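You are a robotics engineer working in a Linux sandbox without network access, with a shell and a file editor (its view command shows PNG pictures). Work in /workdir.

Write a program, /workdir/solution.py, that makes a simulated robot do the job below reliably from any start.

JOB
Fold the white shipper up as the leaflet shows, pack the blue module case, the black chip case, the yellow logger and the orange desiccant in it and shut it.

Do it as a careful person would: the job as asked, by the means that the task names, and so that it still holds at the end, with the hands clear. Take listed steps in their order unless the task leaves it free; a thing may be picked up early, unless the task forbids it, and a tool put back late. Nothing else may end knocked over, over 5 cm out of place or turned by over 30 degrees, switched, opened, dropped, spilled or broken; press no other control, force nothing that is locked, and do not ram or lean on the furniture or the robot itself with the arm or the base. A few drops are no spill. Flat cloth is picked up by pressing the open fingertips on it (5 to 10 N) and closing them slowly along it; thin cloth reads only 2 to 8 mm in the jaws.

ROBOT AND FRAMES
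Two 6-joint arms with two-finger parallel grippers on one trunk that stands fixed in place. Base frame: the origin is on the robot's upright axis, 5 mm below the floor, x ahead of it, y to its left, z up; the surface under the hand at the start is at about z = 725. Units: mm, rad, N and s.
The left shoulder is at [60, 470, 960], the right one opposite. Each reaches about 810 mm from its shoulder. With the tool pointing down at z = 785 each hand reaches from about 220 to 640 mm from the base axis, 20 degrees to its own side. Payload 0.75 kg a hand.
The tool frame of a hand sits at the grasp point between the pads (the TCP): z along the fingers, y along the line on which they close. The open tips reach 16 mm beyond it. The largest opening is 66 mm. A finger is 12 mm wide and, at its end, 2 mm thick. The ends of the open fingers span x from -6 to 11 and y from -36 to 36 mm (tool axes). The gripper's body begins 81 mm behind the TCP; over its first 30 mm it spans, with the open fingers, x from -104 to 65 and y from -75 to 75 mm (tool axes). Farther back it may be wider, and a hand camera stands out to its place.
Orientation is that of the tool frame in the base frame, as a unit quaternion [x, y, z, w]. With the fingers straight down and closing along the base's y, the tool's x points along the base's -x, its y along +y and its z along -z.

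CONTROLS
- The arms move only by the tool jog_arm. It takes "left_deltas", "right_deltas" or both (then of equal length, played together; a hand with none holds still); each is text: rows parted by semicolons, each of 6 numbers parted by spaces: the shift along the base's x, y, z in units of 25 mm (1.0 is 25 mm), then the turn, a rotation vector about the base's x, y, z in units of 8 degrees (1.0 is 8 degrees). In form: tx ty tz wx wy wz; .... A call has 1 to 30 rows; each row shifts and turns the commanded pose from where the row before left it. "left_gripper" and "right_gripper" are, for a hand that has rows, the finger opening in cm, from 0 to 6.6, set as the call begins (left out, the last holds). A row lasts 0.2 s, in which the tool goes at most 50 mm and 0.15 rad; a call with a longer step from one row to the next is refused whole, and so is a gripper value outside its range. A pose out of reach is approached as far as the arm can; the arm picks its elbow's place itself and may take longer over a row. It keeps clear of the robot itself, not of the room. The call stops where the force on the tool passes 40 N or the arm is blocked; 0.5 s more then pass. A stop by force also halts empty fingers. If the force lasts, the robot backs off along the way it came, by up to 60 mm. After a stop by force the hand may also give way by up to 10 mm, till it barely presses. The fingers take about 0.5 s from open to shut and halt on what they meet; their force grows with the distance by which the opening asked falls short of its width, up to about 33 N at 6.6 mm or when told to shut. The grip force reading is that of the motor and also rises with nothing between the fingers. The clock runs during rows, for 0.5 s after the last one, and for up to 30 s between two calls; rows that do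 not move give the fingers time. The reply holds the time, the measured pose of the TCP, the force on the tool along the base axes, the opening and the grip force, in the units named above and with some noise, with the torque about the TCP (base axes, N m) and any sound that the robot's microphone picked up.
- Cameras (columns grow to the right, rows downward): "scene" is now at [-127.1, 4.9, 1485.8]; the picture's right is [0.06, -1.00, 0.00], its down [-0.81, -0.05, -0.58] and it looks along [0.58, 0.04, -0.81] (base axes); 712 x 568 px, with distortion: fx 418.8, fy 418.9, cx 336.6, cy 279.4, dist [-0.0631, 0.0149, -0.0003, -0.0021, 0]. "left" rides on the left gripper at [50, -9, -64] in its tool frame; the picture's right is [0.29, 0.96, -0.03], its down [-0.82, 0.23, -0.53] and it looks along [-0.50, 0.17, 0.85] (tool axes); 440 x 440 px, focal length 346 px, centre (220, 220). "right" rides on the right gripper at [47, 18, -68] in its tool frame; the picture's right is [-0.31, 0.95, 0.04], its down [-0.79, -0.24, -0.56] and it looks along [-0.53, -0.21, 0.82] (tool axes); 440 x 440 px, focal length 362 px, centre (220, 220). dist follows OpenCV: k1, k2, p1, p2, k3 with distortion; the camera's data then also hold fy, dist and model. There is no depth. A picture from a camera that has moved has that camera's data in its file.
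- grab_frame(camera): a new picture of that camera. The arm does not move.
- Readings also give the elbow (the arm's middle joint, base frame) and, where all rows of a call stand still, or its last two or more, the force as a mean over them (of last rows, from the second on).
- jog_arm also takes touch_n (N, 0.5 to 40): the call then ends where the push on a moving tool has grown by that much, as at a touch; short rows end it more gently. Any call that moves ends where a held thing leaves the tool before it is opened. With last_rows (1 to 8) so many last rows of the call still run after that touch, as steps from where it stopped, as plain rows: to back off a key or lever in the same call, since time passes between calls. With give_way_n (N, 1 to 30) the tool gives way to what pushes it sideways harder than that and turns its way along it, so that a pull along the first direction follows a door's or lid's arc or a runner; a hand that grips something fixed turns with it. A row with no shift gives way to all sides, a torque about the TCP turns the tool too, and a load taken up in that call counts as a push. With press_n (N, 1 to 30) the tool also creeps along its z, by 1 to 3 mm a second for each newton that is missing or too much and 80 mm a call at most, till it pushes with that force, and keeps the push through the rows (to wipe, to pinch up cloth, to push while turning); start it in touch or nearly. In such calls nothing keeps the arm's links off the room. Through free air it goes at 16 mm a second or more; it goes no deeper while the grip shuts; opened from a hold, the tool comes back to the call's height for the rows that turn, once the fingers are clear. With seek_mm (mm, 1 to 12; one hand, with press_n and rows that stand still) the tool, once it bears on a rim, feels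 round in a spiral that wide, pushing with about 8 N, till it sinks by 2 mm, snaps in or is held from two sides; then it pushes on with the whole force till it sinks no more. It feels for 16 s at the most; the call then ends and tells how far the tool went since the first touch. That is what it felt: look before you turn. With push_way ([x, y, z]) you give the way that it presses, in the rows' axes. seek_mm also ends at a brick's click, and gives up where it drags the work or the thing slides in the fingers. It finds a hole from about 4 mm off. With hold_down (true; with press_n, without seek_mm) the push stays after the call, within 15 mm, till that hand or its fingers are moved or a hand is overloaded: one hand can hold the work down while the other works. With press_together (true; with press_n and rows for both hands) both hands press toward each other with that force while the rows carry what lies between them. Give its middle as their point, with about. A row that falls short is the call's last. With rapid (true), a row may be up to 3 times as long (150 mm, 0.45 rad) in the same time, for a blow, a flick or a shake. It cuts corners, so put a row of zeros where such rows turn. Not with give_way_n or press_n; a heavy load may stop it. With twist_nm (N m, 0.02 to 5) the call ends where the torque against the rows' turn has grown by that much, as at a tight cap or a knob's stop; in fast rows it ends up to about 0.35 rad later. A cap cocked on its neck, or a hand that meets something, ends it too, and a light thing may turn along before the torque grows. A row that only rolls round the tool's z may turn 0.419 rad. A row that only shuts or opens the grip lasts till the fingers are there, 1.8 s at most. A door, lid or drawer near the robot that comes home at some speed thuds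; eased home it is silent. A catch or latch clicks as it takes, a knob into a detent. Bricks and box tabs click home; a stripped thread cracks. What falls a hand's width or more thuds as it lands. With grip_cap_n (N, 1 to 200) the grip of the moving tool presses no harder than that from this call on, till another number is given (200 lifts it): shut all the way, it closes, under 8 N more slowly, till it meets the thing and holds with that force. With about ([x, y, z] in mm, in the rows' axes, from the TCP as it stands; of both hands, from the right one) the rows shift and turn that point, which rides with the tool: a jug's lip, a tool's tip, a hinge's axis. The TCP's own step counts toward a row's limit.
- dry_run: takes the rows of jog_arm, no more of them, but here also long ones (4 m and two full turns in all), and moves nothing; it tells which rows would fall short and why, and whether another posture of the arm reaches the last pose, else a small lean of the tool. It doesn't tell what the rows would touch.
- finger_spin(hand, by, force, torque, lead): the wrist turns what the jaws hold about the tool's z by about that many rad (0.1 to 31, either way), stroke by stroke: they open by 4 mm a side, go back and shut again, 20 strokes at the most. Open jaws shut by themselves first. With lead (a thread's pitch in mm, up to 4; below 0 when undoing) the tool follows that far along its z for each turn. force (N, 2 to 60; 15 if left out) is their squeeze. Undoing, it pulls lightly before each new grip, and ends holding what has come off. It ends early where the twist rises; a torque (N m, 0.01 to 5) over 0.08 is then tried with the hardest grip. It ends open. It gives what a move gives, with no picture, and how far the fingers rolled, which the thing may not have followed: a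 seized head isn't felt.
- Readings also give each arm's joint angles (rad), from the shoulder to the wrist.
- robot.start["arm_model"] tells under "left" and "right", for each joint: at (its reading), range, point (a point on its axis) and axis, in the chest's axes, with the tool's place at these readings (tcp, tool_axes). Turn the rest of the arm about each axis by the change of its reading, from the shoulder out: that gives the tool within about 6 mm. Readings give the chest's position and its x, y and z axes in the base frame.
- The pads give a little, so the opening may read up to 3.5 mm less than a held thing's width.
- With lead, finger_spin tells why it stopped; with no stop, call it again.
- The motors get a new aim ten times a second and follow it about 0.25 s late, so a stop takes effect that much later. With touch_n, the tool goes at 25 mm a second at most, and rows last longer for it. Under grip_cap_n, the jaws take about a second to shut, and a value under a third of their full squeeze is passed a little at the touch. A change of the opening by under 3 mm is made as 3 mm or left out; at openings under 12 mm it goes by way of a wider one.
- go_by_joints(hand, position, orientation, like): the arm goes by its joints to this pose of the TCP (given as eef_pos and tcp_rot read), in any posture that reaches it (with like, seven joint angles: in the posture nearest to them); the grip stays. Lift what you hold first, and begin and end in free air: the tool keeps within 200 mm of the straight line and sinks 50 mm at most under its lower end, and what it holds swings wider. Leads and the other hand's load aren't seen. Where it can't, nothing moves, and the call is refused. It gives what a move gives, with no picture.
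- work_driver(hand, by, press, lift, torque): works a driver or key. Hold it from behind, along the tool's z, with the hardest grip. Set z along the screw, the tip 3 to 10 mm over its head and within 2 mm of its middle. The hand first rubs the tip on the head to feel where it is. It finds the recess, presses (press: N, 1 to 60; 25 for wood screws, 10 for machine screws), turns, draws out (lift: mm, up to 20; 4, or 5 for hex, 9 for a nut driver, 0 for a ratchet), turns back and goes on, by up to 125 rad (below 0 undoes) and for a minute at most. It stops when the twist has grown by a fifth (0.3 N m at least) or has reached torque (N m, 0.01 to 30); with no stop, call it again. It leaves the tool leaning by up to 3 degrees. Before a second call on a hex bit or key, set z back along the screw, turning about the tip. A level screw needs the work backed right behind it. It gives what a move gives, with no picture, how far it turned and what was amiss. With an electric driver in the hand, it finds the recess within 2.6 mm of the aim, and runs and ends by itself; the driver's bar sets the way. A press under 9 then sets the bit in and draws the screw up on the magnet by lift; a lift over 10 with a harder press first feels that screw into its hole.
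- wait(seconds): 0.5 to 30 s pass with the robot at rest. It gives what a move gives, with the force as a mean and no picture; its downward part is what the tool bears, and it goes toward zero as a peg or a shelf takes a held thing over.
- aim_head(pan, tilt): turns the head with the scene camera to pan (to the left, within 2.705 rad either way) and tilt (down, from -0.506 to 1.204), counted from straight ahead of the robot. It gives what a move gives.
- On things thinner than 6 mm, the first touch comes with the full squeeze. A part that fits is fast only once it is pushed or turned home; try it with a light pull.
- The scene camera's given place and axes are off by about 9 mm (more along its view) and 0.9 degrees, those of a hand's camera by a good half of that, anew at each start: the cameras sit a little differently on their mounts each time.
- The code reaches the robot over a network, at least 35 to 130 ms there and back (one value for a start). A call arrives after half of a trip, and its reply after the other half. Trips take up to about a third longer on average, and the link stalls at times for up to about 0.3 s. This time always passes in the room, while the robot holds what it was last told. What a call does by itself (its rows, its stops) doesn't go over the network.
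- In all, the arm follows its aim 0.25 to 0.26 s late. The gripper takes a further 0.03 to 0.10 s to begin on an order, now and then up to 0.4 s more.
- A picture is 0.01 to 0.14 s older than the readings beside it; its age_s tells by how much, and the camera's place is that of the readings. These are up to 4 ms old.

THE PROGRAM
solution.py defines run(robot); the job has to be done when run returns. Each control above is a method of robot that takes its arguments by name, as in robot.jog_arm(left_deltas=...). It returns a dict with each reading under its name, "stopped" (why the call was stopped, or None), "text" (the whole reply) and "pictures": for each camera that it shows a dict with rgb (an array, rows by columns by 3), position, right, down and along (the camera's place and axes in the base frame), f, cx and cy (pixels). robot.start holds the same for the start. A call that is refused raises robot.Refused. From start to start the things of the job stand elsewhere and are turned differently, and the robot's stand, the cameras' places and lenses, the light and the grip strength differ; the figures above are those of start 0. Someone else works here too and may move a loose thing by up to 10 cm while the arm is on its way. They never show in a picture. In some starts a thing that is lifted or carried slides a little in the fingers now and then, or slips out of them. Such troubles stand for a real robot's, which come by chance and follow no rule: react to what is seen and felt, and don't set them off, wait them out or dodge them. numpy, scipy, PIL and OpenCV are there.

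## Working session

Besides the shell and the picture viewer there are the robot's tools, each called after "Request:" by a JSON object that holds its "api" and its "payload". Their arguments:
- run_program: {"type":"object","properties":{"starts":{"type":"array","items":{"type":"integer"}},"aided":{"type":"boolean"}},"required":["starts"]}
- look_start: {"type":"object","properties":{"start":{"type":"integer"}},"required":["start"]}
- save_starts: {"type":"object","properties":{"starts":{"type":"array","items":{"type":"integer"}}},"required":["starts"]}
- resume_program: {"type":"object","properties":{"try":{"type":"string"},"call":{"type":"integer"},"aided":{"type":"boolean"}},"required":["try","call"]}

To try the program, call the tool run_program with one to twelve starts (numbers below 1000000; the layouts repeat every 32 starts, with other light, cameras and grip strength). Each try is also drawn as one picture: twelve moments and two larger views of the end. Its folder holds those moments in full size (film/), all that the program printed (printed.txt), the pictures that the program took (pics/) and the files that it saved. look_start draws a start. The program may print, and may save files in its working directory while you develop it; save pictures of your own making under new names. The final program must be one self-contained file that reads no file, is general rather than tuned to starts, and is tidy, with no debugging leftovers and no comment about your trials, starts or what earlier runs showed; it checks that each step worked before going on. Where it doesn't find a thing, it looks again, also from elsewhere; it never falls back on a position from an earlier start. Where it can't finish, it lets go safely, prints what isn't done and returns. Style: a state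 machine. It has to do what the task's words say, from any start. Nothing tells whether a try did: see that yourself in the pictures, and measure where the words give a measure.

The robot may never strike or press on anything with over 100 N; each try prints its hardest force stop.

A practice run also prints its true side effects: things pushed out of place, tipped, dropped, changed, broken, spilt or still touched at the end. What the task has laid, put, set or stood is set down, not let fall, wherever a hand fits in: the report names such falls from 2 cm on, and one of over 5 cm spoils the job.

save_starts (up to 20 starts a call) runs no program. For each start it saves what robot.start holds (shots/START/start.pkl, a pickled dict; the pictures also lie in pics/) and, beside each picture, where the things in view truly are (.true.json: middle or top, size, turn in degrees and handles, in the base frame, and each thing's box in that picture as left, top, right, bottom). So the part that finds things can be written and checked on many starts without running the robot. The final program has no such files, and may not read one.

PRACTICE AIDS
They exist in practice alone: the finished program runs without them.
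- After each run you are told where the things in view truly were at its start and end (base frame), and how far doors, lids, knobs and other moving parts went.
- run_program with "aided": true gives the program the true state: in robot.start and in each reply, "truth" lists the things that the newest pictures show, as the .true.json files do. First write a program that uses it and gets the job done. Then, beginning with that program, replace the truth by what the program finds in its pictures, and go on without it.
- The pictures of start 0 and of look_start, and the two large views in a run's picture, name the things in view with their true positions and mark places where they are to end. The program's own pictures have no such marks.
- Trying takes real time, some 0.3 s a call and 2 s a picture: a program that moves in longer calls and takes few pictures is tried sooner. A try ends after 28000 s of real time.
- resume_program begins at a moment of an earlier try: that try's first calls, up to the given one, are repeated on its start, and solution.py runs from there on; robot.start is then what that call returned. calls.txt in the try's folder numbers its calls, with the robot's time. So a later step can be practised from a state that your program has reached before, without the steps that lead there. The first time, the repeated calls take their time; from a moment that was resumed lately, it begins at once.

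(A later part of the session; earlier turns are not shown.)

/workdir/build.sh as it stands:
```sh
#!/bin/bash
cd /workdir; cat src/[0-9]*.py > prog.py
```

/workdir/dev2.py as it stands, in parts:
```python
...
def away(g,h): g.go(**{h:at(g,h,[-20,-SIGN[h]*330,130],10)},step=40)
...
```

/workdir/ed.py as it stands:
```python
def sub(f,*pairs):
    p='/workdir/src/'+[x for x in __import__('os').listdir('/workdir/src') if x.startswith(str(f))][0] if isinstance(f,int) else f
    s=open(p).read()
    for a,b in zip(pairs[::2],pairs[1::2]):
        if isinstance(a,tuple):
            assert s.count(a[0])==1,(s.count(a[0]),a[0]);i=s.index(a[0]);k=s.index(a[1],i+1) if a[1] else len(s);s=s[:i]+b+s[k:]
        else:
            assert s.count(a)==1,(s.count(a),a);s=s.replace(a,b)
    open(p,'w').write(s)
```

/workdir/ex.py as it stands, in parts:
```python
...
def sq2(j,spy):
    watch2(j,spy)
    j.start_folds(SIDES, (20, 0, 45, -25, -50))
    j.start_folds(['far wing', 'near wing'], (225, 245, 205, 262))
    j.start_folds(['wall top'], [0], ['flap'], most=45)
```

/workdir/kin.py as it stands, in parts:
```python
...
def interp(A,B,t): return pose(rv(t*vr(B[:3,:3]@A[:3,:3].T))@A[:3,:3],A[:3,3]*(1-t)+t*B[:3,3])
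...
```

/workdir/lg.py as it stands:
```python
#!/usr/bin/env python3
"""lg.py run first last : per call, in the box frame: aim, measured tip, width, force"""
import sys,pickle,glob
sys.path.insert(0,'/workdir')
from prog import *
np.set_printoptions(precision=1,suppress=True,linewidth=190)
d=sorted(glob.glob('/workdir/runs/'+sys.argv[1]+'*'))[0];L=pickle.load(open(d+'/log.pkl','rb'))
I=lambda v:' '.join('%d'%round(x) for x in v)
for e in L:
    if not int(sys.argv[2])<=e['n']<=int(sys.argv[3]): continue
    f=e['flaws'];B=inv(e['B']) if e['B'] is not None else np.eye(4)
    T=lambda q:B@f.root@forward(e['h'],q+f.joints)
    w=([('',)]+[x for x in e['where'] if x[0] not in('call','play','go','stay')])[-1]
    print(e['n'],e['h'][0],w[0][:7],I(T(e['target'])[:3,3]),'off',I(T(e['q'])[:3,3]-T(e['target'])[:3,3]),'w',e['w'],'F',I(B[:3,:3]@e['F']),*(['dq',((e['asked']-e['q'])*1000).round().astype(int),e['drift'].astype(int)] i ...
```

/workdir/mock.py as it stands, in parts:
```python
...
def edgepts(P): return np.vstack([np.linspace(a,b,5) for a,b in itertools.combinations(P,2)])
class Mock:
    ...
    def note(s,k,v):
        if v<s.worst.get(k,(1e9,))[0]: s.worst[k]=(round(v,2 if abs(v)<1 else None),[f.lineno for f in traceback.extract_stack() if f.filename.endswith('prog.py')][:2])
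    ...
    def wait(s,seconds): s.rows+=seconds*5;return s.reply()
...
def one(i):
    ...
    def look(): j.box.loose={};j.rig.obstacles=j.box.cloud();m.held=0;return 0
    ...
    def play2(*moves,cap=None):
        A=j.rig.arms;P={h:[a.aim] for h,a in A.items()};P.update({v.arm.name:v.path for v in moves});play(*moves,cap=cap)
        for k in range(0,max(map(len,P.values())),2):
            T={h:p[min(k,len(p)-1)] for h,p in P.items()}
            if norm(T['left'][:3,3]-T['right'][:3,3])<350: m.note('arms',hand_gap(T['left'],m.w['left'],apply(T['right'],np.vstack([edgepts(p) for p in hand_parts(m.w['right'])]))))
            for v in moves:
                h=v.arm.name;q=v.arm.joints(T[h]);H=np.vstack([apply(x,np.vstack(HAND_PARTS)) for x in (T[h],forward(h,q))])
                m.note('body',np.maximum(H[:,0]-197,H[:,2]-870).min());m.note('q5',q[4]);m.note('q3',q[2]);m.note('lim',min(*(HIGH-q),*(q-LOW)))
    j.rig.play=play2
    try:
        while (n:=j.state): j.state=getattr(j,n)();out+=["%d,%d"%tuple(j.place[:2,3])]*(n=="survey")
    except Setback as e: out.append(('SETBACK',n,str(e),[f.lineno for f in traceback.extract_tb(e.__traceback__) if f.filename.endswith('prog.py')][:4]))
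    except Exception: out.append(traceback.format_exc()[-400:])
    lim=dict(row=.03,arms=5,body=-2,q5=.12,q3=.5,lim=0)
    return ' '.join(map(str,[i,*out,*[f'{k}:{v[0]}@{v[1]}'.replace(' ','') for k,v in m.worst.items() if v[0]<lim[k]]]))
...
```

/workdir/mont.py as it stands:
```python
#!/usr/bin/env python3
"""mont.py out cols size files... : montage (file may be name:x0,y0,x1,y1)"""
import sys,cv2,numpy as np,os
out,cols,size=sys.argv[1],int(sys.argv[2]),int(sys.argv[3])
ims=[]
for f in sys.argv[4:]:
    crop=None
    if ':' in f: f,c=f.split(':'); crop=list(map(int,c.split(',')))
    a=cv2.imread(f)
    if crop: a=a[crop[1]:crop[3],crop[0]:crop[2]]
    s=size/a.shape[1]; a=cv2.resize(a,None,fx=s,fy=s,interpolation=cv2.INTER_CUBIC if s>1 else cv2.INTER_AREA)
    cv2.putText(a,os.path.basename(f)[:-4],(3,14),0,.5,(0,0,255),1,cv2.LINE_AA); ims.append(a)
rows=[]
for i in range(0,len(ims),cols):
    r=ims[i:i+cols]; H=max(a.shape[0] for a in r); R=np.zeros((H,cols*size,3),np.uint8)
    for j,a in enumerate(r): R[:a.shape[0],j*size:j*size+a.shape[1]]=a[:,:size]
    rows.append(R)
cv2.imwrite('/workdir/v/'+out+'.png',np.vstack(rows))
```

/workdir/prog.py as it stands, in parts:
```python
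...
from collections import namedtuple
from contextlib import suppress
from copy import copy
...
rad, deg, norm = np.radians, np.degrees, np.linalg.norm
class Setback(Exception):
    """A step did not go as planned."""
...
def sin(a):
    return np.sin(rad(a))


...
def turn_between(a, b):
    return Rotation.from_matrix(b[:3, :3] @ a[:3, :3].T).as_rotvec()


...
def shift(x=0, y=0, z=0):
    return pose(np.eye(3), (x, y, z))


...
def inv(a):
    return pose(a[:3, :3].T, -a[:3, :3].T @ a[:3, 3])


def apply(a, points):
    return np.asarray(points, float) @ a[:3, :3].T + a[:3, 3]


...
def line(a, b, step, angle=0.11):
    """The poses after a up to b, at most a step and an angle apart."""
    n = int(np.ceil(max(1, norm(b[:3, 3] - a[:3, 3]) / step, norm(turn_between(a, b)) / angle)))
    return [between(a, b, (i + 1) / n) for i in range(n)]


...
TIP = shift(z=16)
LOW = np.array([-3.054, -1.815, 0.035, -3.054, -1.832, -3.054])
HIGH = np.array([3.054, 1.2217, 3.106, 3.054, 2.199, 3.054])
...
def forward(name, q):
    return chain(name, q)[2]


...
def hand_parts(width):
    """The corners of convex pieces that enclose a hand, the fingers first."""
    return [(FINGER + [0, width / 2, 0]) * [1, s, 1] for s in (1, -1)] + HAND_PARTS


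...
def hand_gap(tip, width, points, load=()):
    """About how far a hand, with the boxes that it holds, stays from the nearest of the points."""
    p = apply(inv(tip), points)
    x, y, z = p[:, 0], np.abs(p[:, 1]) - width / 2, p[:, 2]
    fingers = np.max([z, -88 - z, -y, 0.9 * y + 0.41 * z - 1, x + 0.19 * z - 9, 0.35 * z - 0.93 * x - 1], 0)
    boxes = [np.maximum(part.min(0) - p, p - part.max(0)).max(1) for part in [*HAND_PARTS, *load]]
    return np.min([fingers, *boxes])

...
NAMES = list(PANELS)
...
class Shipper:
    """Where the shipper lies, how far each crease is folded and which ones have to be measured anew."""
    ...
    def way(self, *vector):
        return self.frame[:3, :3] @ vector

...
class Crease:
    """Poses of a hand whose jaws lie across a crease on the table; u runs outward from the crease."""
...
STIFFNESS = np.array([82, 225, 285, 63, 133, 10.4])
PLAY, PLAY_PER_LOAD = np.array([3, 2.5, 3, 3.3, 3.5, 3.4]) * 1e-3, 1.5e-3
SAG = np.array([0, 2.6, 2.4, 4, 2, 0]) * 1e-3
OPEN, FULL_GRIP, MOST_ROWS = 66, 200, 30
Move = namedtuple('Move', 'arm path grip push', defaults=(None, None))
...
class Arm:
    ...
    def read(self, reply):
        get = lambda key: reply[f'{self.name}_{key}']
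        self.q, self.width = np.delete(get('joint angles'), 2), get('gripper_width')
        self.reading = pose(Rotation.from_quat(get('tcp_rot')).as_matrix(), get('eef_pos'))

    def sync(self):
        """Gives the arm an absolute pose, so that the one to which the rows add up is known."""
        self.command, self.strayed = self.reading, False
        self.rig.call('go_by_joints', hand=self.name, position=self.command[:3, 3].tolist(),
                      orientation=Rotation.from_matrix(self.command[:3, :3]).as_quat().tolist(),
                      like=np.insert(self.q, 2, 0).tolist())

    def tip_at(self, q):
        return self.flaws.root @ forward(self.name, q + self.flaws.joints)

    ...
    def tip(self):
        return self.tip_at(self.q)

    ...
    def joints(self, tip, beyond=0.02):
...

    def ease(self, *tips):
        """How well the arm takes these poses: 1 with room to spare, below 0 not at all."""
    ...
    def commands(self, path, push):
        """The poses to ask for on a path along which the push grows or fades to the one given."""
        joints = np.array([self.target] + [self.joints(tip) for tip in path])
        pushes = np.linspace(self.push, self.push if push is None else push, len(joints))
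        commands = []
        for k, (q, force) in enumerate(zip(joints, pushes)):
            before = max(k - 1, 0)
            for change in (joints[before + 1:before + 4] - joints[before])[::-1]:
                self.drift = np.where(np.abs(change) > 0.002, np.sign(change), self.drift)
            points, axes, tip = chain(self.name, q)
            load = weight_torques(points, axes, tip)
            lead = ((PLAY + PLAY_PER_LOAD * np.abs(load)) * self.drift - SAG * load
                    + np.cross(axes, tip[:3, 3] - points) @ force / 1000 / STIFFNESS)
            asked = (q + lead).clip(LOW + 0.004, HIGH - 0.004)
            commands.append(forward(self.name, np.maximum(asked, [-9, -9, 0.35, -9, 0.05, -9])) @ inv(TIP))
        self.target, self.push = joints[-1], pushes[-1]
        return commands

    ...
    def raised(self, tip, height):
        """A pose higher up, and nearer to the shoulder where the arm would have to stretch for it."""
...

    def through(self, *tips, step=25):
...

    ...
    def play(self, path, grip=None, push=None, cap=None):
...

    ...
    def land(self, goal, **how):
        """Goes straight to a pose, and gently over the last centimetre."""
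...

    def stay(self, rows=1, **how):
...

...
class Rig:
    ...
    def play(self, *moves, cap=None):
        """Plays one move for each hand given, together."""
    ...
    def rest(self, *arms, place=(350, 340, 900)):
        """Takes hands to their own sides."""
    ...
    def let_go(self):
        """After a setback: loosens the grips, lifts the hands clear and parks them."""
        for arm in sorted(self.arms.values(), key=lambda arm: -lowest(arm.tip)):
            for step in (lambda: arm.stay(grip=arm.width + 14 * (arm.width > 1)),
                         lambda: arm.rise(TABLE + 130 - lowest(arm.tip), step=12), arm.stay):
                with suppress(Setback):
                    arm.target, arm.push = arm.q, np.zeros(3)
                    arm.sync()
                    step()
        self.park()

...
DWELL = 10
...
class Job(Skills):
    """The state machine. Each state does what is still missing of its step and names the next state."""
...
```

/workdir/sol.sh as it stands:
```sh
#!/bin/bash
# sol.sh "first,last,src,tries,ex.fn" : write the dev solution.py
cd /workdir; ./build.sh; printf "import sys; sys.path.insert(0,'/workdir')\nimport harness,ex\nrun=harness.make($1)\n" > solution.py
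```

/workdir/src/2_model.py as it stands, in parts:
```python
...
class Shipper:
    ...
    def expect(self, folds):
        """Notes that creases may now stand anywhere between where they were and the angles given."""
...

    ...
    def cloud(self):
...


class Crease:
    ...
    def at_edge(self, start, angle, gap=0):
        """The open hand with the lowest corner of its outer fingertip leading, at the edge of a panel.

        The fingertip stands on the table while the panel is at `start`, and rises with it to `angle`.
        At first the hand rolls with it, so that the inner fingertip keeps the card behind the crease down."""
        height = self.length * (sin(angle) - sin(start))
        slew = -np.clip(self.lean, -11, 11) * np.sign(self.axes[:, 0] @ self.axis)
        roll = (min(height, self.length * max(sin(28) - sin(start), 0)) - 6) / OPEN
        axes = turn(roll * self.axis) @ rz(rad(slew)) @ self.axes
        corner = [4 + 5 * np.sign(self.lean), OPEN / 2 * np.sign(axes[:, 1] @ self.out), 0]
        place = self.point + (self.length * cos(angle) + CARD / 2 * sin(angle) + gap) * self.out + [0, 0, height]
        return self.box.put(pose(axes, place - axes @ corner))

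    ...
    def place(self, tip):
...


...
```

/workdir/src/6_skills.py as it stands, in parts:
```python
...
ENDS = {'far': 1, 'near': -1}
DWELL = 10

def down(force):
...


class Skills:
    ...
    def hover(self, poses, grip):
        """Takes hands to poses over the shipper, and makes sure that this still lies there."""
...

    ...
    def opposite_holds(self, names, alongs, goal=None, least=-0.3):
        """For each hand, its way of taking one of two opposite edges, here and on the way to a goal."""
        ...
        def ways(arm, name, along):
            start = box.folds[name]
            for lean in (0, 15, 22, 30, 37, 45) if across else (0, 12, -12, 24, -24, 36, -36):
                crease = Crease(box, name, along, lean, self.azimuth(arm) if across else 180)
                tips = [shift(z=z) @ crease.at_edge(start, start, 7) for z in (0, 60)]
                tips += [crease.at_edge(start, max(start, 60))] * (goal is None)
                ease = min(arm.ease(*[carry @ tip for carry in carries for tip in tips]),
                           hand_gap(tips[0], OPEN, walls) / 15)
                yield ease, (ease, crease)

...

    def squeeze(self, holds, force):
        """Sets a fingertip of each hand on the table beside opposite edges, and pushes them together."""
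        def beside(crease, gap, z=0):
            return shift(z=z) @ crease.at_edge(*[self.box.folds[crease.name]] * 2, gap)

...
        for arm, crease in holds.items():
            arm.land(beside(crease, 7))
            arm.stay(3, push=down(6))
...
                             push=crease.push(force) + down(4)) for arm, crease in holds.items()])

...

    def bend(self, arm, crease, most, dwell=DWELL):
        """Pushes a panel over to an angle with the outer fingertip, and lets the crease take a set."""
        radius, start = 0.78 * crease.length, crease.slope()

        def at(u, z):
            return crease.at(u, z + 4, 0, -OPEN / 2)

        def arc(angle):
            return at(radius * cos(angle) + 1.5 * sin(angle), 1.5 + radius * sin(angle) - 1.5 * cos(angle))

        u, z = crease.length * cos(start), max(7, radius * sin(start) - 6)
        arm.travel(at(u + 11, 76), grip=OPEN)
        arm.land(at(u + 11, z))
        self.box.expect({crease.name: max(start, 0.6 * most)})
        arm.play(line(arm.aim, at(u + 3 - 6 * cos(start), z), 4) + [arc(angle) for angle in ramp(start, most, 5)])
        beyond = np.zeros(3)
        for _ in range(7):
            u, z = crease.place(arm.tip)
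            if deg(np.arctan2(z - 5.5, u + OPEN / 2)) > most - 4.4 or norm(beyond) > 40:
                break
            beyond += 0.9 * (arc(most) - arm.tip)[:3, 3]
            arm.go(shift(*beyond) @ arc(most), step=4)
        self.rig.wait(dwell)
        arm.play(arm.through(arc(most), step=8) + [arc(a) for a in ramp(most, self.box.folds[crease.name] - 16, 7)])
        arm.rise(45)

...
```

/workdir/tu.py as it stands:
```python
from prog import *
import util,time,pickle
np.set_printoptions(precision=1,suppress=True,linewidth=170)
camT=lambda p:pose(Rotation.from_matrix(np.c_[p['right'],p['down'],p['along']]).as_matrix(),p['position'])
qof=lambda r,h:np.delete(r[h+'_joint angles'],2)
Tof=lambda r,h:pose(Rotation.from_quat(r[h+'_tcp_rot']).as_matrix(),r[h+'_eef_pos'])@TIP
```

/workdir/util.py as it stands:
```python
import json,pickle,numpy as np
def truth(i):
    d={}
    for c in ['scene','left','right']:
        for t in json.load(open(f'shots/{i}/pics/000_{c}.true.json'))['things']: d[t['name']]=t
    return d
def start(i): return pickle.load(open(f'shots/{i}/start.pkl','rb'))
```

```bash
cd /workdir; python3 - <<'E'
import pickle,glob,re
from prog import *
np.set_printoptions(precision=0,suppress=True,linewidth=170)
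for d in sorted(glob.glob('runs/10[4678]_*')):
    L=pickle.load(open(d+'/log.pkl','rb'));B={int(n):(r,h) for n,r,h in re.findall(r'!! (\d+) .*row (\d+) \((\w+) hand\): the arm was blocked',open(d+'/out.txt').read())}
    last={};big=[]
    for e in L:
        p=last.get(e['h']);last[e['h']]=e
        if e['asked'] is None or p is None: continue
        D=lambda a,q:(round(norm((forward(e['h'],a)@inv(TIP)-forward(e['h'],q)@inv(TIP))[:3,3])),round(float(norm(turn_between(forward(e['h'],a),forward(e['h'],q)))),2),round(float(np.abs(a-q).max()),3))
        if e['n'] in B and B[e['n']][1]==e['h']: print(d[5:],e['n'],e['h'],'rows',B[e['n']][0],'/',e['rows'],'before',D(p['asked'],p['q']),'end vs before',D(e['asked'],p['q']),'moved',D(e['q'],p['q'])[0],'N',norm(e['push']).round())
        elif e['n'] not in B: big.append((*D(e['asked'],e['q']),e['where'][1][0]))
    print('   ok',sorted(big)[-2:])
E
```

```text
   ok [(70, 0.13, 0.076, 'square'), (77, 0.15, 0.105, 'square')]
   ok [(63, 0.13, 0.086, 'square'), (65, 0.14, 0.087, 'square')]
   ok [(77, 0.11, 0.096, 'square'), (78, 0.11, 0.122, 'sides')]
   ok [(79, 0.11, 0.101, 'square'), (202, 0.21, 0.46, 'pack')]
106_start10 101 right rows 7 / 7 before (83, 0.13, 0.127) end vs before (96, 0.14, 0.176) moved 3 N 19.0
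106_start10 208 right rows 7 / 7 before (81, 0.12, 0.124) end vs before (98, 0.12, 0.17) moved 3 N 20.0
   ok [(91, 0.15, 0.129, 'sides'), (92, 0.14, 0.123, 'sides')]
106_start28 129 right rows 7 / 7 before (82, 0.12, 0.125) end vs before (96, 0.14, 0.174) moved 2 N 19.0
106_start28 190 right rows 1 / 7 before (94, 0.14, 0.132) end vs before (95, 0.13, 0.133) moved 1 N 19.0
   ok [(90, 0.14, 0.13, 'sides'), (94, 0.14, 0.132, 'sides')]
106_start29 177 left rows 4 / 7 before (81, 0.13, 0.126) end vs before (85, 0.13, 0.164) moved 2 N 20.0
106_start29 285 left rows 7 / 7 before (78, 0.1, 0.125) end vs before (80, 0.09, 0.146) moved 4 N 20.0
   ok [(90, 0.16, 0.125, 'sides'), (91, 0.16, 0.127, 'sides')]
106_start4 157 left rows 4 / 7 before (95, 0.14, 0.133) end vs before (96, 0.13, 0.134) moved 2 N 19.0
106_start4 216 left rows 7 / 7 before (83, 0.13, 0.128) end vs before (96, 0.14, 0.177) moved 6 N 19.0
   ok [(91, 0.14, 0.131, 'sides'), (95, 0.14, 0.133, 'sides')]
   ok [(85, 0.13, 0.116, 'play'), (87, 0.14, 0.12, 'play')]
108_start28 117 left rows 7 / 7 before (56, 0.1, 0.085) end vs before (59, 0.12, 0.208) moved 4 N 14.0
   ok [(63, 0.09, 0.097, 'lift'), (63, 0.09, 0.097, 'lift')]
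```

```bash
cd /workdir && ./lg.py 108 111 117 x | cut -c1-150; python3 - <<'E'
import pickle
from prog import *
np.set_printoptions(precision=2,suppress=True,linewidth=170)
for e in pickle.load(open('runs/108_start28/log.pkl','rb')):
    if e['h']=='left' and e['n']>111: print(e['n'],e['target'],e['asked'],e['q'],e['push'])
E
```

```text
111 r squeeze -127 5 5 off 1 -2 0 w 66.0 F -3 6 13 dq [ 4  6 -6  0  2  5] [ 1  1 -1  1 -1 -1]
112 l squeeze 120 33 8 off -2 -1 -1 w 66.0 F 14 0 2 dq [ 78 -13   6  -3  21  30] [ 1 -1  1  1 -1 -1]
112 r squeeze -120 5 5 off 0 1 -1 w 66.0 F -17 10 8 dq [-91  -5 -17 -25 -15 -12] [-1  1 -1  1  1 -1]
113 l lift 118 33 13 off -1 -3 -2 w 66.0 F 20 4 -5 dq [ 84 -27   8  -2  13  11] [ 1 -1  1  1 -1 -1]
113 r lift -119 5 10 off 0 -2 1 w 66.0 F -18 9 2 dq [-97 -14 -18 -21 -12 -13] [-1  1 -1  1  1 -1]
115 l lift 116 33 18 off -1 -3 -3 w 66.0 F 18 3 -3 dq [ 85 -24  11 -10  10   3] [ 1 -1  1  1 -1 -1]
115 r lift -117 5 15 off 0 0 -1 w 66.0 F -20 8 2 dq [-97  -7 -30 -21  -1  -8] [-1  1 -1  1  1 -1]
117 l lift 112 33 24 off 2 -4 -6 w 66.0 F 0 0 0 dq [ 86 -28  29  16   5 -19] [ 1 -1  1  1 -1 -1]
117 r lift -113 5 21 off -4 0 -6 w 66.0 F 3 -3 0 dq [-101  -12  -24  -21   -4  -10] [-1  1 -1  1  1 -1]
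112 [ 0.56  1.12  1.    0.94  0.76 -1.43] [ 0.64  1.1   1.02  0.93  0.78 -1.43] [ 0.56  1.11  1.01  0.94  0.76 -1.46] [-14.    -0.03  -4.  ]
113 [ 0.58  1.05  1.15  1.06  0.61 -1.65] [ 0.66  1.02  1.17  1.06  0.62 -1.66] [ 0.58  1.05  1.16  1.06  0.61 -1.67] [-14.13  -0.03  -0.68]
115 [ 0.61  0.99  1.28  1.28  0.47 -1.95] [ 0.68  0.97  1.29  1.27  0.49 -1.96] [ 0.6   1.    1.28  1.28  0.48 -1.96] [-14.1   -0.03  -2.48]
117 [ 0.62  0.96  1.35  1.45  0.42 -2.16] [ 0.7   0.94  1.37  1.44  0.43 -2.17] [ 0.61  0.97  1.34  1.43  0.43 -2.15] [-13.74  -0.03  -4.55]
```

```bash
cd /workdir && grep -h -o "blocked[^;]*;" runs/*/out.txt runs/*/printed.txt | sort | uniq -c; grep -l "blocked" runs/*/out.txt runs/*/printed.txt | tr '\n' ' '; sed -n '112,117p' runs/108_start28/calls.txt | cut -c1-80; sed -n '127,129p;188,190p' runs/106_start28/calls.txt | cut -c1-60;  sed -n '155,157p' runs/106_start4/calls.txt | cut -c1-60; ls runs/108_start28/film | tail -3
```

```text
     18 blocked (hand on something outside);
runs/106_start10/out.txt runs/106_start28/out.txt runs/106_start29/out.txt runs/106_start4/out.txt runs/108_start28/out.txt 112 229.7 s jog_arm
113 231.6 s jog_arm
114 231.7 s grab_frame
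115 233.7 s jog_arm
116 233.7 s grab_frame
117 235.7 s jog_arm
127 264.2 s jog_arm
128 266.8 s jog_arm
129 268.9 s jog_arm
188 373.8 s jog_arm
189 375.7 s jog_arm
190 376.4 s jog_arm
155 326.6 s jog_arm
156 328.7 s jog_arm
157 330.1 s jog_arm
09_234s.png
10_234s.png
11_236s.png
```

```bash
cd /workdir && d=runs/108_start28; python3 -c "
import cv2;print(cv2.imread('$d/film/11_236s.png').shape)"; ./mont.py b 2 450 $d/p116k.png:40,40,260,240 $d/film/11_236s.png
```

```text
(400, 640, 3)
```

View /workdir/v/b.png

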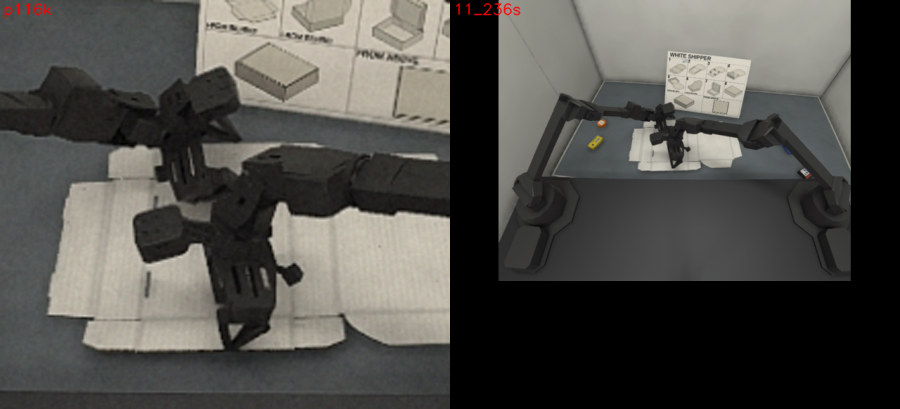

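```bash
cd /workdir && cat > t9.py <<'E'
import pickle,glob,re
from prog import *
from mock import edgepts
def gap(A,B):
    P=np.vstack([edgepts(p) for p in hand_parts(66)])
    return round(min(hand_gap(A,66,apply(B,P)),hand_gap(B,66,apply(A,P))))
for d in sorted(glob.glob('runs/10[5678]_*')):
    L=pickle.load(open(d+'/log.pkl','rb'));B={int(n):(r,h) for n,r,h in re.findall(r'!! (\d+) .*row (\d+) \((\w+) hand\): the arm was blocked',open(d+'/out.txt').read())}
    last={};ok=[];bad=[]
    for i,e in enumerate(L):
        last[e['h']]=e
        if len(last)<2 or (i+1<len(L) and L[i+1]['n']==e['n']): continue
        T={(h,k):forward(h,last[h][k]) for h in last for k in ('asked','q')}
        if norm((T['left','q']-T['right','q'])[:3,3])>400: continue
        g=(gap(T['left','asked'],T['right','q']),gap(T['left','q'],T['right','asked']),gap(T['left','asked'],T['right','asked']))
        bad.append((B[e['n']][1][0],B[e['n']][0],g)) if e['n'] in B else ok.append(g)
    print(d[5:],'ok',np.min(ok,0),'bad',bad)
E
python3 t9.py
```

```text
105_start5 ok [16 34 38] bad []
106_start10 ok [  8   5 -16] bad [('r', '7', (14, 13, -15)), ('r', '7', (8, 12, -16))]
106_start28 ok [ 14  13 -15] bad [('r', '7', (17, 10, -14)), ('r', '1', (12, 16, -14))]
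106_start29 ok [  2  11 -16] bad [('l', '4', (24, 23, -14)), ('l', '7', (9, 10, -14))]
106_start4 ok [ 10  11 -14] bad [('l', '4', (11, 11, -15)), ('l', '7', (11, 15, -14))]
107_start28 ok [ 15  14 -13] bad []
108_start28 ok [  0   5 -15] bad [('l', '7', (-11, 3, -15))]
```

```bash
cd /workdir && export OMP_NUM_THREADS=1 OPENBLAS_NUM_THREADS=1 && python3 - <<'E'
from ed import sub
sub(2,"sin(28) - sin(start)","sin(25) - sin(start)")
sub(6,"(0, 15, 22, 30, 37, 45) if across","(35, 42, 28, 20, 12) if across")
sub('mock.py',"        for k in range(0,max(map(len,P.values())),2):","""        for h,o in (('left','right'),('right','left')): m.note('cmd',hand_gap(A[h].command@TIP,m.w[h],apply(A[o].aim,np.vstack([edgepts(p) for p in hand_parts(m.w[o])]))))
        for k in range(0,max(map(len,P.values())),2):""","lim=dict(","lim=dict(cmd=40,")
E
./build.sh; python3 mock.py 28 4 | cut -c1-170; ./sol.sh "'106_start28/104','sides',1,ex.sq2"
```

```text
28 419,57 yel ora cmd:-13@[1610,1233]
4 419,-57 bla cmd:-10@[1610,1233]
```

Request:
{"api": "resume_program", "payload": {"try": "106_start28", "call": 104, "aided": true}}

```text
start 28: the program ran to its end; ended at 532 s after 161 calls; force stops 0; side effects: shipper inner is still touched; shipper flap is still touched; picture: runs/109_start28/film.png
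truly, at the start (base frame, mm): white shipper middle [392.0, -98.0, 719.0], turned 176.0 degrees; blue module case middle [408.0, -509.0, 725.0], turned 18.0 degrees; white shipper inside top [392.0, -100.0, 720.0], turned 176.0 degrees; black chip case middle [249.0, -550.0, 727.0], turned -149.0 degrees; yellow logger middle [555.0, 170.0, 727.0], turned 21.0 degrees; orange desiccant middle [337.0, 196.0, 727.0], turned 62.0 degrees; white shipper front wall middle [400.0, 13.0, 719.0], turned to -0.0 degrees (shut 90.0, open 0.0); white shipper wall top middle [401.0, 41.0, 719.0], turned to -0.0 degrees (shut 90.0, open 0.0); white shipper inner wall middle [403.0, 68.0, 719.0], turned to -0.0 degrees (shut 90.0, open 0.0); white shipper right front ear middle [274.0, 22.0, 719.0], turned to -0.0 degrees (shut 90.0, open 0.0); white shipper right side middle [267.0, -90.0, 719.0], turned to 0.0 degrees (shut 90.0, open 0.0); white shipper left front ear middle [525.0, 6.0, 719.0], turned to -0.0 degrees (shut 90.0, open 0.0); white shipper lid middle [379.0, -315.0, 719.0], turned to 0.0 degrees (shut 90.0, open 0.0); white shipper lid flap middle [372.0, -416.0, 719.0], turned to 0.0 degrees (shut 90.0, open 0.0); white shipper back wall middle [385.0, -209.0, 719.0], turned to -0.0 degrees (shut 90.0, open 0.0); white shipper left side middle [518.0, -106.0, 719.0], turned to 0.0 degrees (shut 90.0, open 0.0)
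truly, at the end (base frame, mm): white shipper middle [487.0, 30.0, 719.0], turned 139.0 degrees; blue module case middle [408.0, -509.0, 725.0], turned 18.0 degrees; white shipper inside top [486.0, 28.0, 721.0], turned 139.0 degrees; black chip case middle [249.0, -550.0, 727.0], turned -149.0 degrees; yellow logger middle [416.0, 436.0, 727.0], turned 151.0 degrees; orange desiccant middle [540.0, 438.0, 727.0], turned 60.0 degrees; white shipper inner wall middle [597.0, 155.0, 720.0], turned to 0.9 degrees (shut 90.0, open 0.0); white shipper lid flap middle [278.0, -211.0, 719.0], turned to 0.0 degrees (shut 90.0, open 0.0); white shipper wall top middle [579.0, 135.0, 719.0], turned to 0.8 degrees (shut 90.0, open 0.0); white shipper front wall middle [560.0, 114.0, 719.0], turned to -0.0 degrees (shut 90.0, open 0.0); white shipper lid middle [345.0, -134.0, 719.0], turned to 0.0 degrees (shut 90.0, open 0.0); white shipper left front ear middle [655.0, 33.0, 727.0], turned to 0.7 degrees (shut 90.0, open 0.0); white shipper right front ear middle [476.0, 189.0, 741.0], turned to 0.1 degrees (shut 90.0, open 0.0); white shipper right lid wing middle [262.0, -67.0, 735.0], turned to 58.1 degrees (shut 90.0, open 0.0); white shipper left lid wing middle [428.0, -211.0, 729.0], turned to 31.6 degrees (shut 90.0, open 0.0); white shipper left side middle [582.0, -52.0, 727.0], turned to 17.9 degrees (shut 90.0, open 0.0)
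truly, parts that move: white shipper front wall turns from 90 (shut) to 0 (open) degrees: -0 at the start, -0 to 2.1 on the way, -0 at the end; white shipper wall top turns from 90 (shut) to 0 (open) degrees: -0 at the start, -0.7 to 12.3 on the way, 0.8 at the end; white shipper inner wall turns from 90 (shut) to 0 (open) degrees: -0 at the start, -0.5 to 11.6 on the way, 0.9 at the end; white shipper right front ear turns from 90 (shut) to 0 (open) degrees: -0 at the start, -0.1 to 0.1 on the way, 0.1 at the end; white shipper right side turns from 90 (shut) to 0 (open) degrees: 0 at the start, 0 to 114.1 on the way, 62.3 at the end; white shipper left front ear turns from 90 (shut) to 0 (open) degrees: -0 at the start, -0.1 to 0.8 on the way, 0.7 at the end; white shipper lid turns from 90 (shut) to 0 (open) degrees: 0 at the start, 0 to 0.3 on the way, 0 at the end; white shipper lid flap turns from 90 (shut) to 0 (open) degrees: 0 at the start, 0 to 1 on the way, 0 at the end
```

```bash
cd /workdir && cat runs/109*/out.txt | cut -c1-150 | grep -v "^  File\|^    "
```

```text
104 sides
   114  s =0@z4 x421 y66 yaw-179 tilt1 fs=9@z5 ns=6@z9
   116  s =0@z3 x420 y66 yaw-179 tilt0 fs=18@z9 ns=18@z11
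   118  s =0@z2 x417 y67 yaw-178 tilt0 fs=21@z11 ns=26@z13
  look 123 fs=8 ns=9/11
   133  s =0@z2 x418 y70 yaw-178 tilt0 fs=20@z10 ns=25@z12
   135  s =0@z2 x414 y73 yaw-177 tilt0 fs=27@z13 ns=37@z17
   137  s =0@z3 x395 y63 yaw-178 tilt1 fs=39@z18 ns=111@z27
  look 142 0.79 fs=19 ns=32/65
  look 145 0.73 [15.5 -1.3] fs=9/18 ns=48/65
   152  s =0@z4 x419 y69 yaw-179 tilt1 fs=18@z9 fw=9@z5 ns=65@z29 nw=6@z8
   154  s =0@z2 x418 y69 yaw-179 tilt0 fs=18@z10 fw=17@z8 ns=65@z25 nw=17@z8
   156  s =0@z5 x417 y67 yaw-179 tilt2 fs=18@z9 fw=25@z10 ns=65@z31 nw=21@z15
  look 161 [5.9 0.1] fw=3/10 nw=3/12
  look 164 [6.1 0.1] fs=10/18 nw=3/12
   171  s =0@z2 x420 y66 yaw-178 tilt0 fs=18@z10 fw=18@z8 ns=62@z24 nw=24@z10
   173  s =0@z2 x419 y66 yaw-178 tilt0 fs=18@z10 fw=25@z10 ns=62@z24 nw=30@z11
   175  s =0@z2 x420 y66 yaw-179 tilt0 fs=18@z10 fw=33@z12 ns=62@z24 nw=39@z14
  look 180 [ 4.  -0.6] fw=12/16 nw=16/21
   190  s =0@z2 x419 y64 yaw-178 tilt0 fs=18@z10 fw=29@z11 ns=62@z24 nw=37@z14
   192  s =0@z2 x412 y66 yaw-178 tilt0 fs=18@z10 fw=40@z14 ns=62@z24 nw=92@z21
   194  s =0@z2 x410 y67 yaw-178 tilt0 fs=18@z10 fw=49@z17 ns=62@z24 nw=99@z21
  look 199 fw=23/32 nw=27/58
   209  s =0@z2 x488 y13 yaw136 tilt0 wt=4@z4 iw=4@z9 fs=18@z10 fw=32@z12 nw=58@z18
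   211  s =0@z2 x489 y13 yaw136 tilt0 wt=10@z5 iw=9@z14 fs=18@z10 fw=32@z12 nw=58@z18
   213  s =0@z2 x487 y15 yaw137 tilt0 wt=12@z5 iw=11@z16 fs=18@z10 fw=32@z12 nw=58@z18
  look 218 wt=-1/-1 fw=23/32 nw=27/58
   228  s =0@z2 x488 y17 yaw137 tilt0 wt=3@z4 iw=3@z8 fs=18@z10 fw=32@z12 nw=58@z18
   230  s =0@z2 x488 y17 yaw137 tilt0 wt=9@z4 iw=9@z13 fs=18@z10 fw=32@z12 nw=58@z18
   232  s =0@z2 x486 y19 yaw138 tilt0 wt=11@z5 iw=11@z15 fs=18@z10 fw=32@z12 nw=58@z18
  look 237 wt=-1/-0 fw=23/32 nw=27/58
   247  s =0@z2 x487 y21 yaw138 tilt0 wt=3@z4 fs=18@z10 fw=32@z12 nw=58@z18
   249  s =0@z2 x487 y21 yaw138 tilt0 wt=9@z4 iw=9@z14 fs=18@z10 fw=32@z12 nw=58@z18
   251  s =0@z2 x486 y23 yaw138 tilt0 wt=12@z5 iw=12@z16 fs=18@z10 fw=32@z12 nw=58@z18
  look 256 wt=-1/-0 fw=23/32 nw=27/58
  !! 265 ['stopped in row 5 (left hand): the arm was blocked (hand on something outside); the commanded pose is now the measured one']
^^^^^^^^^^^^^^^^^^^^^^^^^
prog.Setback: stopped in row 5 (left hand): the arm was blocked (hand on something outside); the commanded pose is now the measured one
```

```bash
cd /workdir && ./lg.py 109 195 208 | cut -c1-150; d=runs/109_start28; ./mont.py b 4 260 $d/p194k.png $d/p199.png $d/p202.png $d/p209k.png
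```

```text
196 l release -88 219 30 off -4 1 -1 w 66.0 F -5 -9 2
196 r release 88 191 31 off -1 0 -3 w 66.0 F 3 -1 -5
197 l release -88 219 85 off -7 3 -2 w 66.0 F 0 3 -5
197 r release 88 191 86 off 4 2 0 w 66.0 F 8 -3 -6
198 l rest -58 -285 183 off -3 -1 -1 w 66.0 F 5 4 -1
198 r rest -79 395 183 off 0 0 -1 w 66.0 F 6 -2 -1
200 l travel 14 -167 66 off 1 1 1 w 66.0 F -12 2 2
201 r travel -7 314 63 off 1 -2 0 w 66.0 F 1 -1 4
203 l land 14 -167 6 off 0 1 2 w 66.0 F -10 3 4
204 l squeeze 14 -167 6 off 0 2 -1 w 65.8 F -11 3 11
205 r land -7 314 3 off -1 -1 1 w 66.0 F 0 7 7
206 r squeeze -7 314 3 off 0 -1 0 w 66.0 F 0 4 13
207 l squeeze 14 -160 6 off -1 5 0 w 66.0 F 0 -13 1
207 r squeeze -7 307 4 off 0 4 0 w 66.1 F -1 24 11
208 l lift 14 -158 11 off -4 2 -3 w 66.0 F 12 -15 -4
208 r lift -7 307 4 off 0 1 0 w 66.1 F 0 19 6
```

View /workdir/v/b.png

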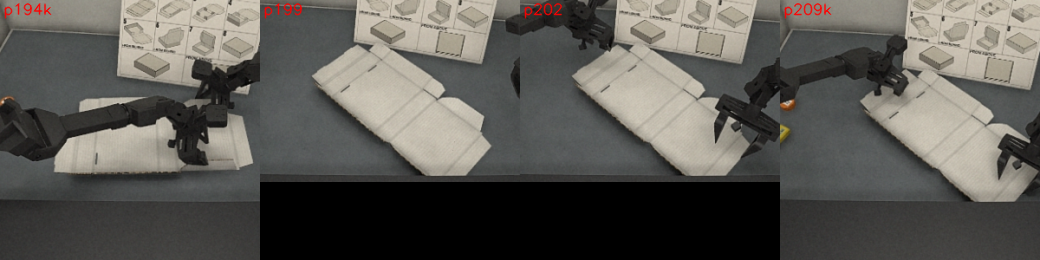

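```bash
cd /workdir && ./lg.py 109 263 265 x | cut -c1-150 | grep " l "; ./lg.py 109 226 231 x | cut -c1-150 | grep " l ";  ./lg.py 109 150 155 x | cut -c1-150; ./mont.py b 1 520 $(ls runs/109_start28/film/* | tail -1):160,70,480,270
```

```text
264 l squeeze 14 -160 6 off -1 -6 0 w 66.0 F 8 -16 11 dq [126  13  -9  35  28  27] [ 1  1  1 -1 -1  1]
265 l lift 14 -159 12 off -6 -6 -7 w 66.0 F -7 2 1 dq [ 166  -46    4 -144  -13  152] [ 1 -1  1 -1 -1  1]
226 l squeeze 14 -160 6 off -2 -1 -1 w 66.0 F 8 -16 0 dq [122 -19 -16  32  22  23] [ 1 -1  1  1 -1  1]
227 l lift 14 -159 12 off -3 -1 -2 w 66.0 F 13 -16 -4 dq [124 -33 -13  25   8  21] [ 1 -1  1 -1 -1  1]
229 l lift 14 -156 17 off -3 -2 -3 w 66.0 F 11 -14 -3 dq [125 -31  -9  25   4  16] [ 1 -1  1 -1 -1  1]
231 l lift 14 -152 26 off -7 -5 -9 w 66.0 F 9 -13 -3 dq [124 -28 -17  34  11  13] [ 1 -1  1 -1  1  1]
150 l squeeze -108 218 9 off 3 0 0 w 66.0 F -17 -10 9 dq [-103   -8  -16  -17  -11  -15] [-1  1 -1 -1  1  1]
150 r squeeze 108 191 8 off 2 0 0 w 66.1 F 22 -5 -2 dq [ 65 -21  33   9  15  12] [ 1 -1  1  1 -1 -1]
151 l lift -106 218 13 off 1 0 1 w 66.0 F -19 -9 4 dq [-110  -12  -30    1   -7   -5] [-1  1 -1  1  1  1]
151 r lift 107 191 12 off 0 2 -3 w 66.0 F 18 -3 -4 dq [ 72 -31  20  -4  10  17] [ 1 -1  1  1 -1 -1]
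153 l lift -104 218 17 off -2 2 -2 w 66.0 F -20 -11 4 dq [-114  -17  -19   -3  -12   -4] [-1  1 -1  1  1  1]
153 r lift 104 191 16 off 0 2 -4 w 66.0 F 19 -2 -4 dq [ 71 -29  28  20   5 -17] [ 1 -1  1  1 -1 -1]
155 l lift -101 218 23 off -4 3 -1 w 66.1 F -9 5 -4 dq [-116  -44  -17  -17  -11   -3] [-1 -1 -1 -1  1  1]
155 r lift 101 191 22 off 1 3 -6 w 66.1 F 20 -3 -5 dq [ 73 -30  32   7   7   8] [ 1 -1  1 -1 -1  1]
```

View /workdir/v/b.png

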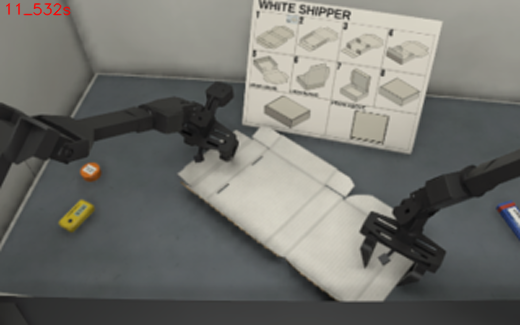

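```bash
cd /workdir && export OMP_NUM_THREADS=1 OPENBLAS_NUM_THREADS=1 && python3 - <<'E'
from ed import sub
sub(1,"from contextlib import suppress","from contextlib import contextmanager, suppress")
sub(2,"min(height, self.length * max(sin(25) - sin(start), 0))","min(height, self.length * sin(25))")
sub(4,("            lead = ((PLAY + PLAY_PER_LOAD","            asked = (q + lead)"),
"""            strain = np.cross(axes, tip[:3, 3] - points) @ force / 1000 / STIFFNESS
            lead = ((PLAY + PLAY_PER_LOAD * np.abs(load)) * self.drift - SAG * load
                    + strain / max(1, np.abs(strain).max() / MOST_STRAIN))
""",
"OPEN, FULL_GRIP, MOST_ROWS = 66, 200, 30","OPEN, FULL_GRIP, MOST_ROWS, MOST_STRAIN = 66, 200, 30, 0.112",
"    def tip_at(self, q):",'''    def slacken(self):
        """Starts afresh from where the arm stands, with no push."""
        self.target, self.push = self.q, np.zeros(3)
        self.sync()

    def tip_at(self, q):''',
"""                    arm.target, arm.push = arm.q, np.zeros(3)
                    arm.sync()
""","""                    arm.slacken()
""")
sub(6,"DWELL = 10","DWELL, FIRST_LIFT = 10, 50","max(start, 60))]","max(start, FIRST_LIFT))]",
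("    def squeeze(self, holds, force):","    def bend("),'''    @contextmanager
    def squeezing(self, holds, force):
        """Sets a fingertip of each hand on the table beside opposite edges, and pushes them together for a while."""
        def beside(crease, gap, z=0):
            return shift(z=z) @ crease.at_edge(*[self.box.folds[crease.name]] * 2, gap)

        self.hover({arm: beside(crease, 7, 60) for arm, crease in holds.items()}, OPEN)
        for arm, crease in holds.items():
            arm.land(beside(crease, 7))
            arm.stay(3, push=down(6))
        try:
            self.rig.play(*[Move(arm, line(arm.aim, beside(crease, 0, (arm.tip - arm.aim)[2, 3]), 0.8),
                                 push=crease.push(force) + down(4)) for arm, crease in holds.items()])
            yield
        except Setback:
            for arm in holds:
                arm.slacken()
            raise
        finally:
            self.release(holds)

    def release(self, holds):
        """Takes the fingertips out beyond where the edges can spring back to, and then away."""
        self.rig.play(*[Move(arm, [arm.aim] * 5, push=down(0)) for arm in holds])
        moves = []
        for arm, crease in holds.items():
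            outward = max(8, crease.length - OPEN / 2 + 6 - crease.place(arm.aim)[0])
            free = shift(*self.box.way(*outward * crease.out[:2], 6)) @ arm.aim
            moves.append(Move(arm, arm.through(free, step=5) + [free] * 2 + line(free, arm.raised(free, 50), 12)))
        self.rig.play(*moves)
        self.rig.obstacles = self.box.cloud()
        self.rig.rest()

    def slide(self, holds, goal):
        """Takes the flat blank between the hands by its ends and slides it to a place."""
        with self.squeezing(holds, 6):
            frame, self.box.frame = self.box.frame, goal
            carries = [shift(z=4) @ step @ inv(frame) for step in [frame] * 3 + line(frame, goal, 8, 0.025)]
            self.rig.play(*[Move(arm, [arm.aim], push=arm.push - down(4)) for arm in holds])
            self.rig.play(*[Move(arm, [carry @ arm.aim for carry in carries], push=crease.push(6))
                            for arm, crease in holds.items()])

    def lift(self, holds, names, force):
        """Raises the panels named by their edges, which the fingertips take along by friction."""
        with self.squeezing(holds, force):
            starts = {arm: self.box.folds[crease.name] for arm, crease in holds.items() if crease.name in names}
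            felt = {arm: arm.aim @ inv(holds[arm].at_edge(start, start)) for arm, start in starts.items()}
            self.box.expect({name: max(self.box.folds[name], 22) for name in names})
            for shares in np.split(np.linspace(0, 1, 25)[1:], 2):
                moves = []
                for arm, start in starts.items():
                    angles = start + shares * max(FIRST_LIFT - start, 0)
                    push = holds[arm].push(np.interp(angles[-1], (25, FIRST_LIFT), (force, 9)), angles[-1])
                    moves.append(Move(arm, [felt[arm] @ holds[arm].at_edge(start, a) for a in angles], push=push))
                self.rig.play(*moves, *[Move(arm, [arm.aim], push=moves[0].push * [-1, -1, 0] + down(4))
                                        for arm in holds if arm not in starts])
            self.rig.wait(DWELL)

    def start_folds(self, names, alongs, backing=()):
        """Lifts two opposite panels, or one against a backing, until they stay up at an angle."""
        forces = [14, 13, 15, 12, 16]
        while min(self.box.folds[name] for name in names) < 14:
            if not forces:
                raise Setback(' and '.join(names) + ' will not come up')
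            self.lift(self.opposite_holds(sorted([*names, *backing], key=NAMES.index), alongs), names, forces.pop(0))
            self.look()

''')
sub(7,", ['flap'], most=45)",", ['flap'])")
sub('ex.py',", most=45","")
sub('mock.py',"cmd=40","cmd=-99")
E
./build.sh; python3 mock.py | cut -c1-150 | grep -v "^[0-9]* 419,-*57\( [a-z]*\)*$"; ./sol.sh "'106_start28/104',None,2,None,('scene','lift','far side','near side','wall top','inner wall','far wing','near wing','flap')"
```

```text
0 419,-57 arms:-0.76@[1626,1249]
1 419,-57 arms:-0.76@[1626,1249]
2 419,-57 blu yel lim:-0.01@[1626,1249] arms:-0.76@[1626,1249]
3 419,-57 yel ora arms:-0.76@[1626,1249]
4 419,-57 bla arms:-0.76@[1626,1249]
5 419,-57 bla ora arms:-0.76@[1626,1249]
6 419,-57 ora arms:-0.76@[1626,1249]
7 419,-57 arms:-0.76@[1626,1249]
8 419,-57 bla arms:-0.76@[1626,1249]
9 419,-57 arms:-0.76@[1626,1249]
10 419,57 ('SETBACK', 'wings', 'the left hand does not reach that far', [1626, 1249, 1239, 962]) lim:-0.02@[1626,1249] arms:4@[1530,1249]
11 419,-57 yel ('SETBACK', 'wings', 'the right hand does not reach that far', [1626, 1249, 1239, 962]) arms:4@[1530,1249]
12 419,-57 bla lim:-0.01@[1626,1249] arms:-0.76@[1626,1249]
13 419,-57 blu yel ora arms:-0.76@[1626,1249] lim:-0.01@[1626,1249]
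14 419,-57 yel ora arms:-0.76@[1626,1249]
15 419,-57 bla yel arms:-0.76@[1626,1249] lim:-0.02@[1626,1249]
16 419,-57 ('SETBACK', 'wings', 'the right hand does not reach that far', [1626, 1249, 1239, 962]) arms:4@[1530,1249] lim:-0.02@[1626,1249]
17 419,-57 bla ('SETBACK', 'wings', 'the right hand does not reach that far', [1626, 1249, 1239, 962])
18 419,-57 blu bla arms:-0.76@[1626,1249]
19 419,-57 ora arms:-0.76@[1626,1249]
20 419,-57 bla ('SETBACK', 'wings', 'the right hand does not reach that far', [1626, 1249, 1239, 962])
21 419,-57 bla ('SETBACK', 'wings', 'the right hand does not reach that far', [1626, 1249, 1239, 962])
22 419,-57 blu bla ora arms:-0.76@[1626,1249] lim:-0.01@[1626,1249]
23 419,-57 blu bla yel arms:-0.76@[1626,1249]
24 419,-57 bla yel arms:-0.76@[1626,1249]
25 419,-57 arms:-0.76@[1626,1249]
26 419,-57 ora arms:-0.76@[1626,1249]
27 419,57 blu bla yel ora arms:-2@[1626,1249]
28 419,57 yel ora arms:-2@[1626,1249] lim:-0.01@[1626,1249]
29 419,-57 bla arms:-0.76@[1626,1249]
30 419,-57 blu yel lim:-0.01@[1626,1249] arms:-0.76@[1626,1249]
31 419,-57 bla yel ora arms:-0.76@[1626,1249]
```

```bash
cd /workdir && export OMP_NUM_THREADS=1 OPENBLAS_NUM_THREADS=1 && cat > t9.py <<'E'
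from tu import *
import prog,mock
from mock import edgepts
np.set_printoptions(precision=2,suppress=True,linewidth=170)
P=np.vstack([edgepts(p) for p in hand_parts(66)])
gap=lambda A,B:round(min(hand_gap(A,66,apply(B,P)),hand_gap(B,66,apply(A,P))))
m=mock.Mock(0);j=m.job=Job(m);j.box=Shipper(shift(419,-57,722));j.back,j.front=list(j.rig.arms.values())
print(LOW,HIGH)
for al in (225,):
  for lean in (20,28,35,42,50,56):
    c=Crease(j.box,'near wing',al,lean,-90);d=Crease(j.box,'far wing',al,lean,90)
    print(al,lean,'F',np.array([j.front.ease(c.at_edge(0,a)) for a in (0,12,25,37,50)]),j.front.joints(c.at_edge(0,0),9)[3:],j.front.joints(c.at_edge(0,25),9)[3:],'K',np.array([j.back.ease(d.at_edge(0,a)) for a in (0,25,50)]),[gap(c.at_edge(0,50),Crease(j.box,'far wing',al,l,90).at_edge(0,50)) for l in (35,42,50,56)])
E
python3 t9.py
```

```text
[-3.05 -1.81  0.04 -3.05 -1.83 -3.05] [3.05 1.22 3.11 3.05 2.2  3.05]Traceback (most recent call last):
  File "/workdir/t9.py", line 12, in <module>
    print(al,lean,'F',np.array([j.front.ease(c.at_edge(0,a)) for a in (0,12,25,37,50)]),j.front.joints(c.at_edge(0,0),9)[3:],j.front.joints(c.at_edge(0,25),9)[3:],'K',np.array([j.back.ease(d.at_edge(0,a)) for a in (0,25,50)]),[gap(c.at_edge(0,50),Crease(j.box,'far wing',al,l,90).at_edge(0,50)) for l in (35,42,50,56)])
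                                                                                        ~~~~~~~~~~~~~~^^^^^^^^^^^^^^^^^^
  File "/workdir/prog.py", line 804, in joints
    raise Setback(f'the {self.name} hand does not reach that far')
prog.Setback: the right hand does not reach that far
```

```bash
cd /workdir && export OMP_NUM_THREADS=1 OPENBLAS_NUM_THREADS=1 && sed -i 's/j.front.joints(c.at_edge(0,0),9)\[3:\],j.front.joints(c.at_edge(0,25),9)\[3:\]/*[backward("right",c.at_edge(0,a)) for a in (25,)]/; s/for al in (225,)/for al in (225,200)/; s/(20,28,35,42,50,56)/(28,35,42,50)/' t9.py; python3 t9.py
```

```text
[-3.05 -1.81  0.04 -3.05 -1.83 -3.05] [3.05 1.22 3.11 3.05 2.2  3.05]
225 28 F [-9 -9 -9 -9 -9] None K [1 1 1] [-6, -4, 3, 8]
225 35 F [-0.25 -1.16 -9.   -9.   -9.  ] None K [1 1 1] [-3, -2, 8, 16]
225 42 F [ 0.29 -0.19 -1.07 -1.11 -1.38] [ 1.02  1.35  0.47  0.77  0.94 -1.02] K [1 1 1] [-2, 4, 15, 20]
225 50 F [ 0.5   0.15 -0.37 -0.32 -0.36] [ 1.    1.27  0.72  1.05  0.79 -1.32] K [1 1 1] [8, 15, 24, 28]
200 28 F [ 0.25 -0.47 -9.   -9.   -9.  ] None K [1 1 1] [-6, -4, 3, 8]
200 35 F [ 0.82  0.37 -0.38 -0.39 -0.52] [ 1.02  1.27  0.59  0.65  0.98 -0.98] K [1 1 1] [-3, -2, 8, 16]
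200 42 F [1.   0.75 0.22 0.27 0.23] [ 1.    1.19  0.79  0.87  0.84 -1.2 ] K [1 1 1] [-2, 4, 15, 20]
200 50 F [1.   0.89 0.49 0.55 0.56] [ 0.98  1.16  0.94  1.15  0.76 -1.48] K [1 1 1] [8, 15, 24, 28]
```

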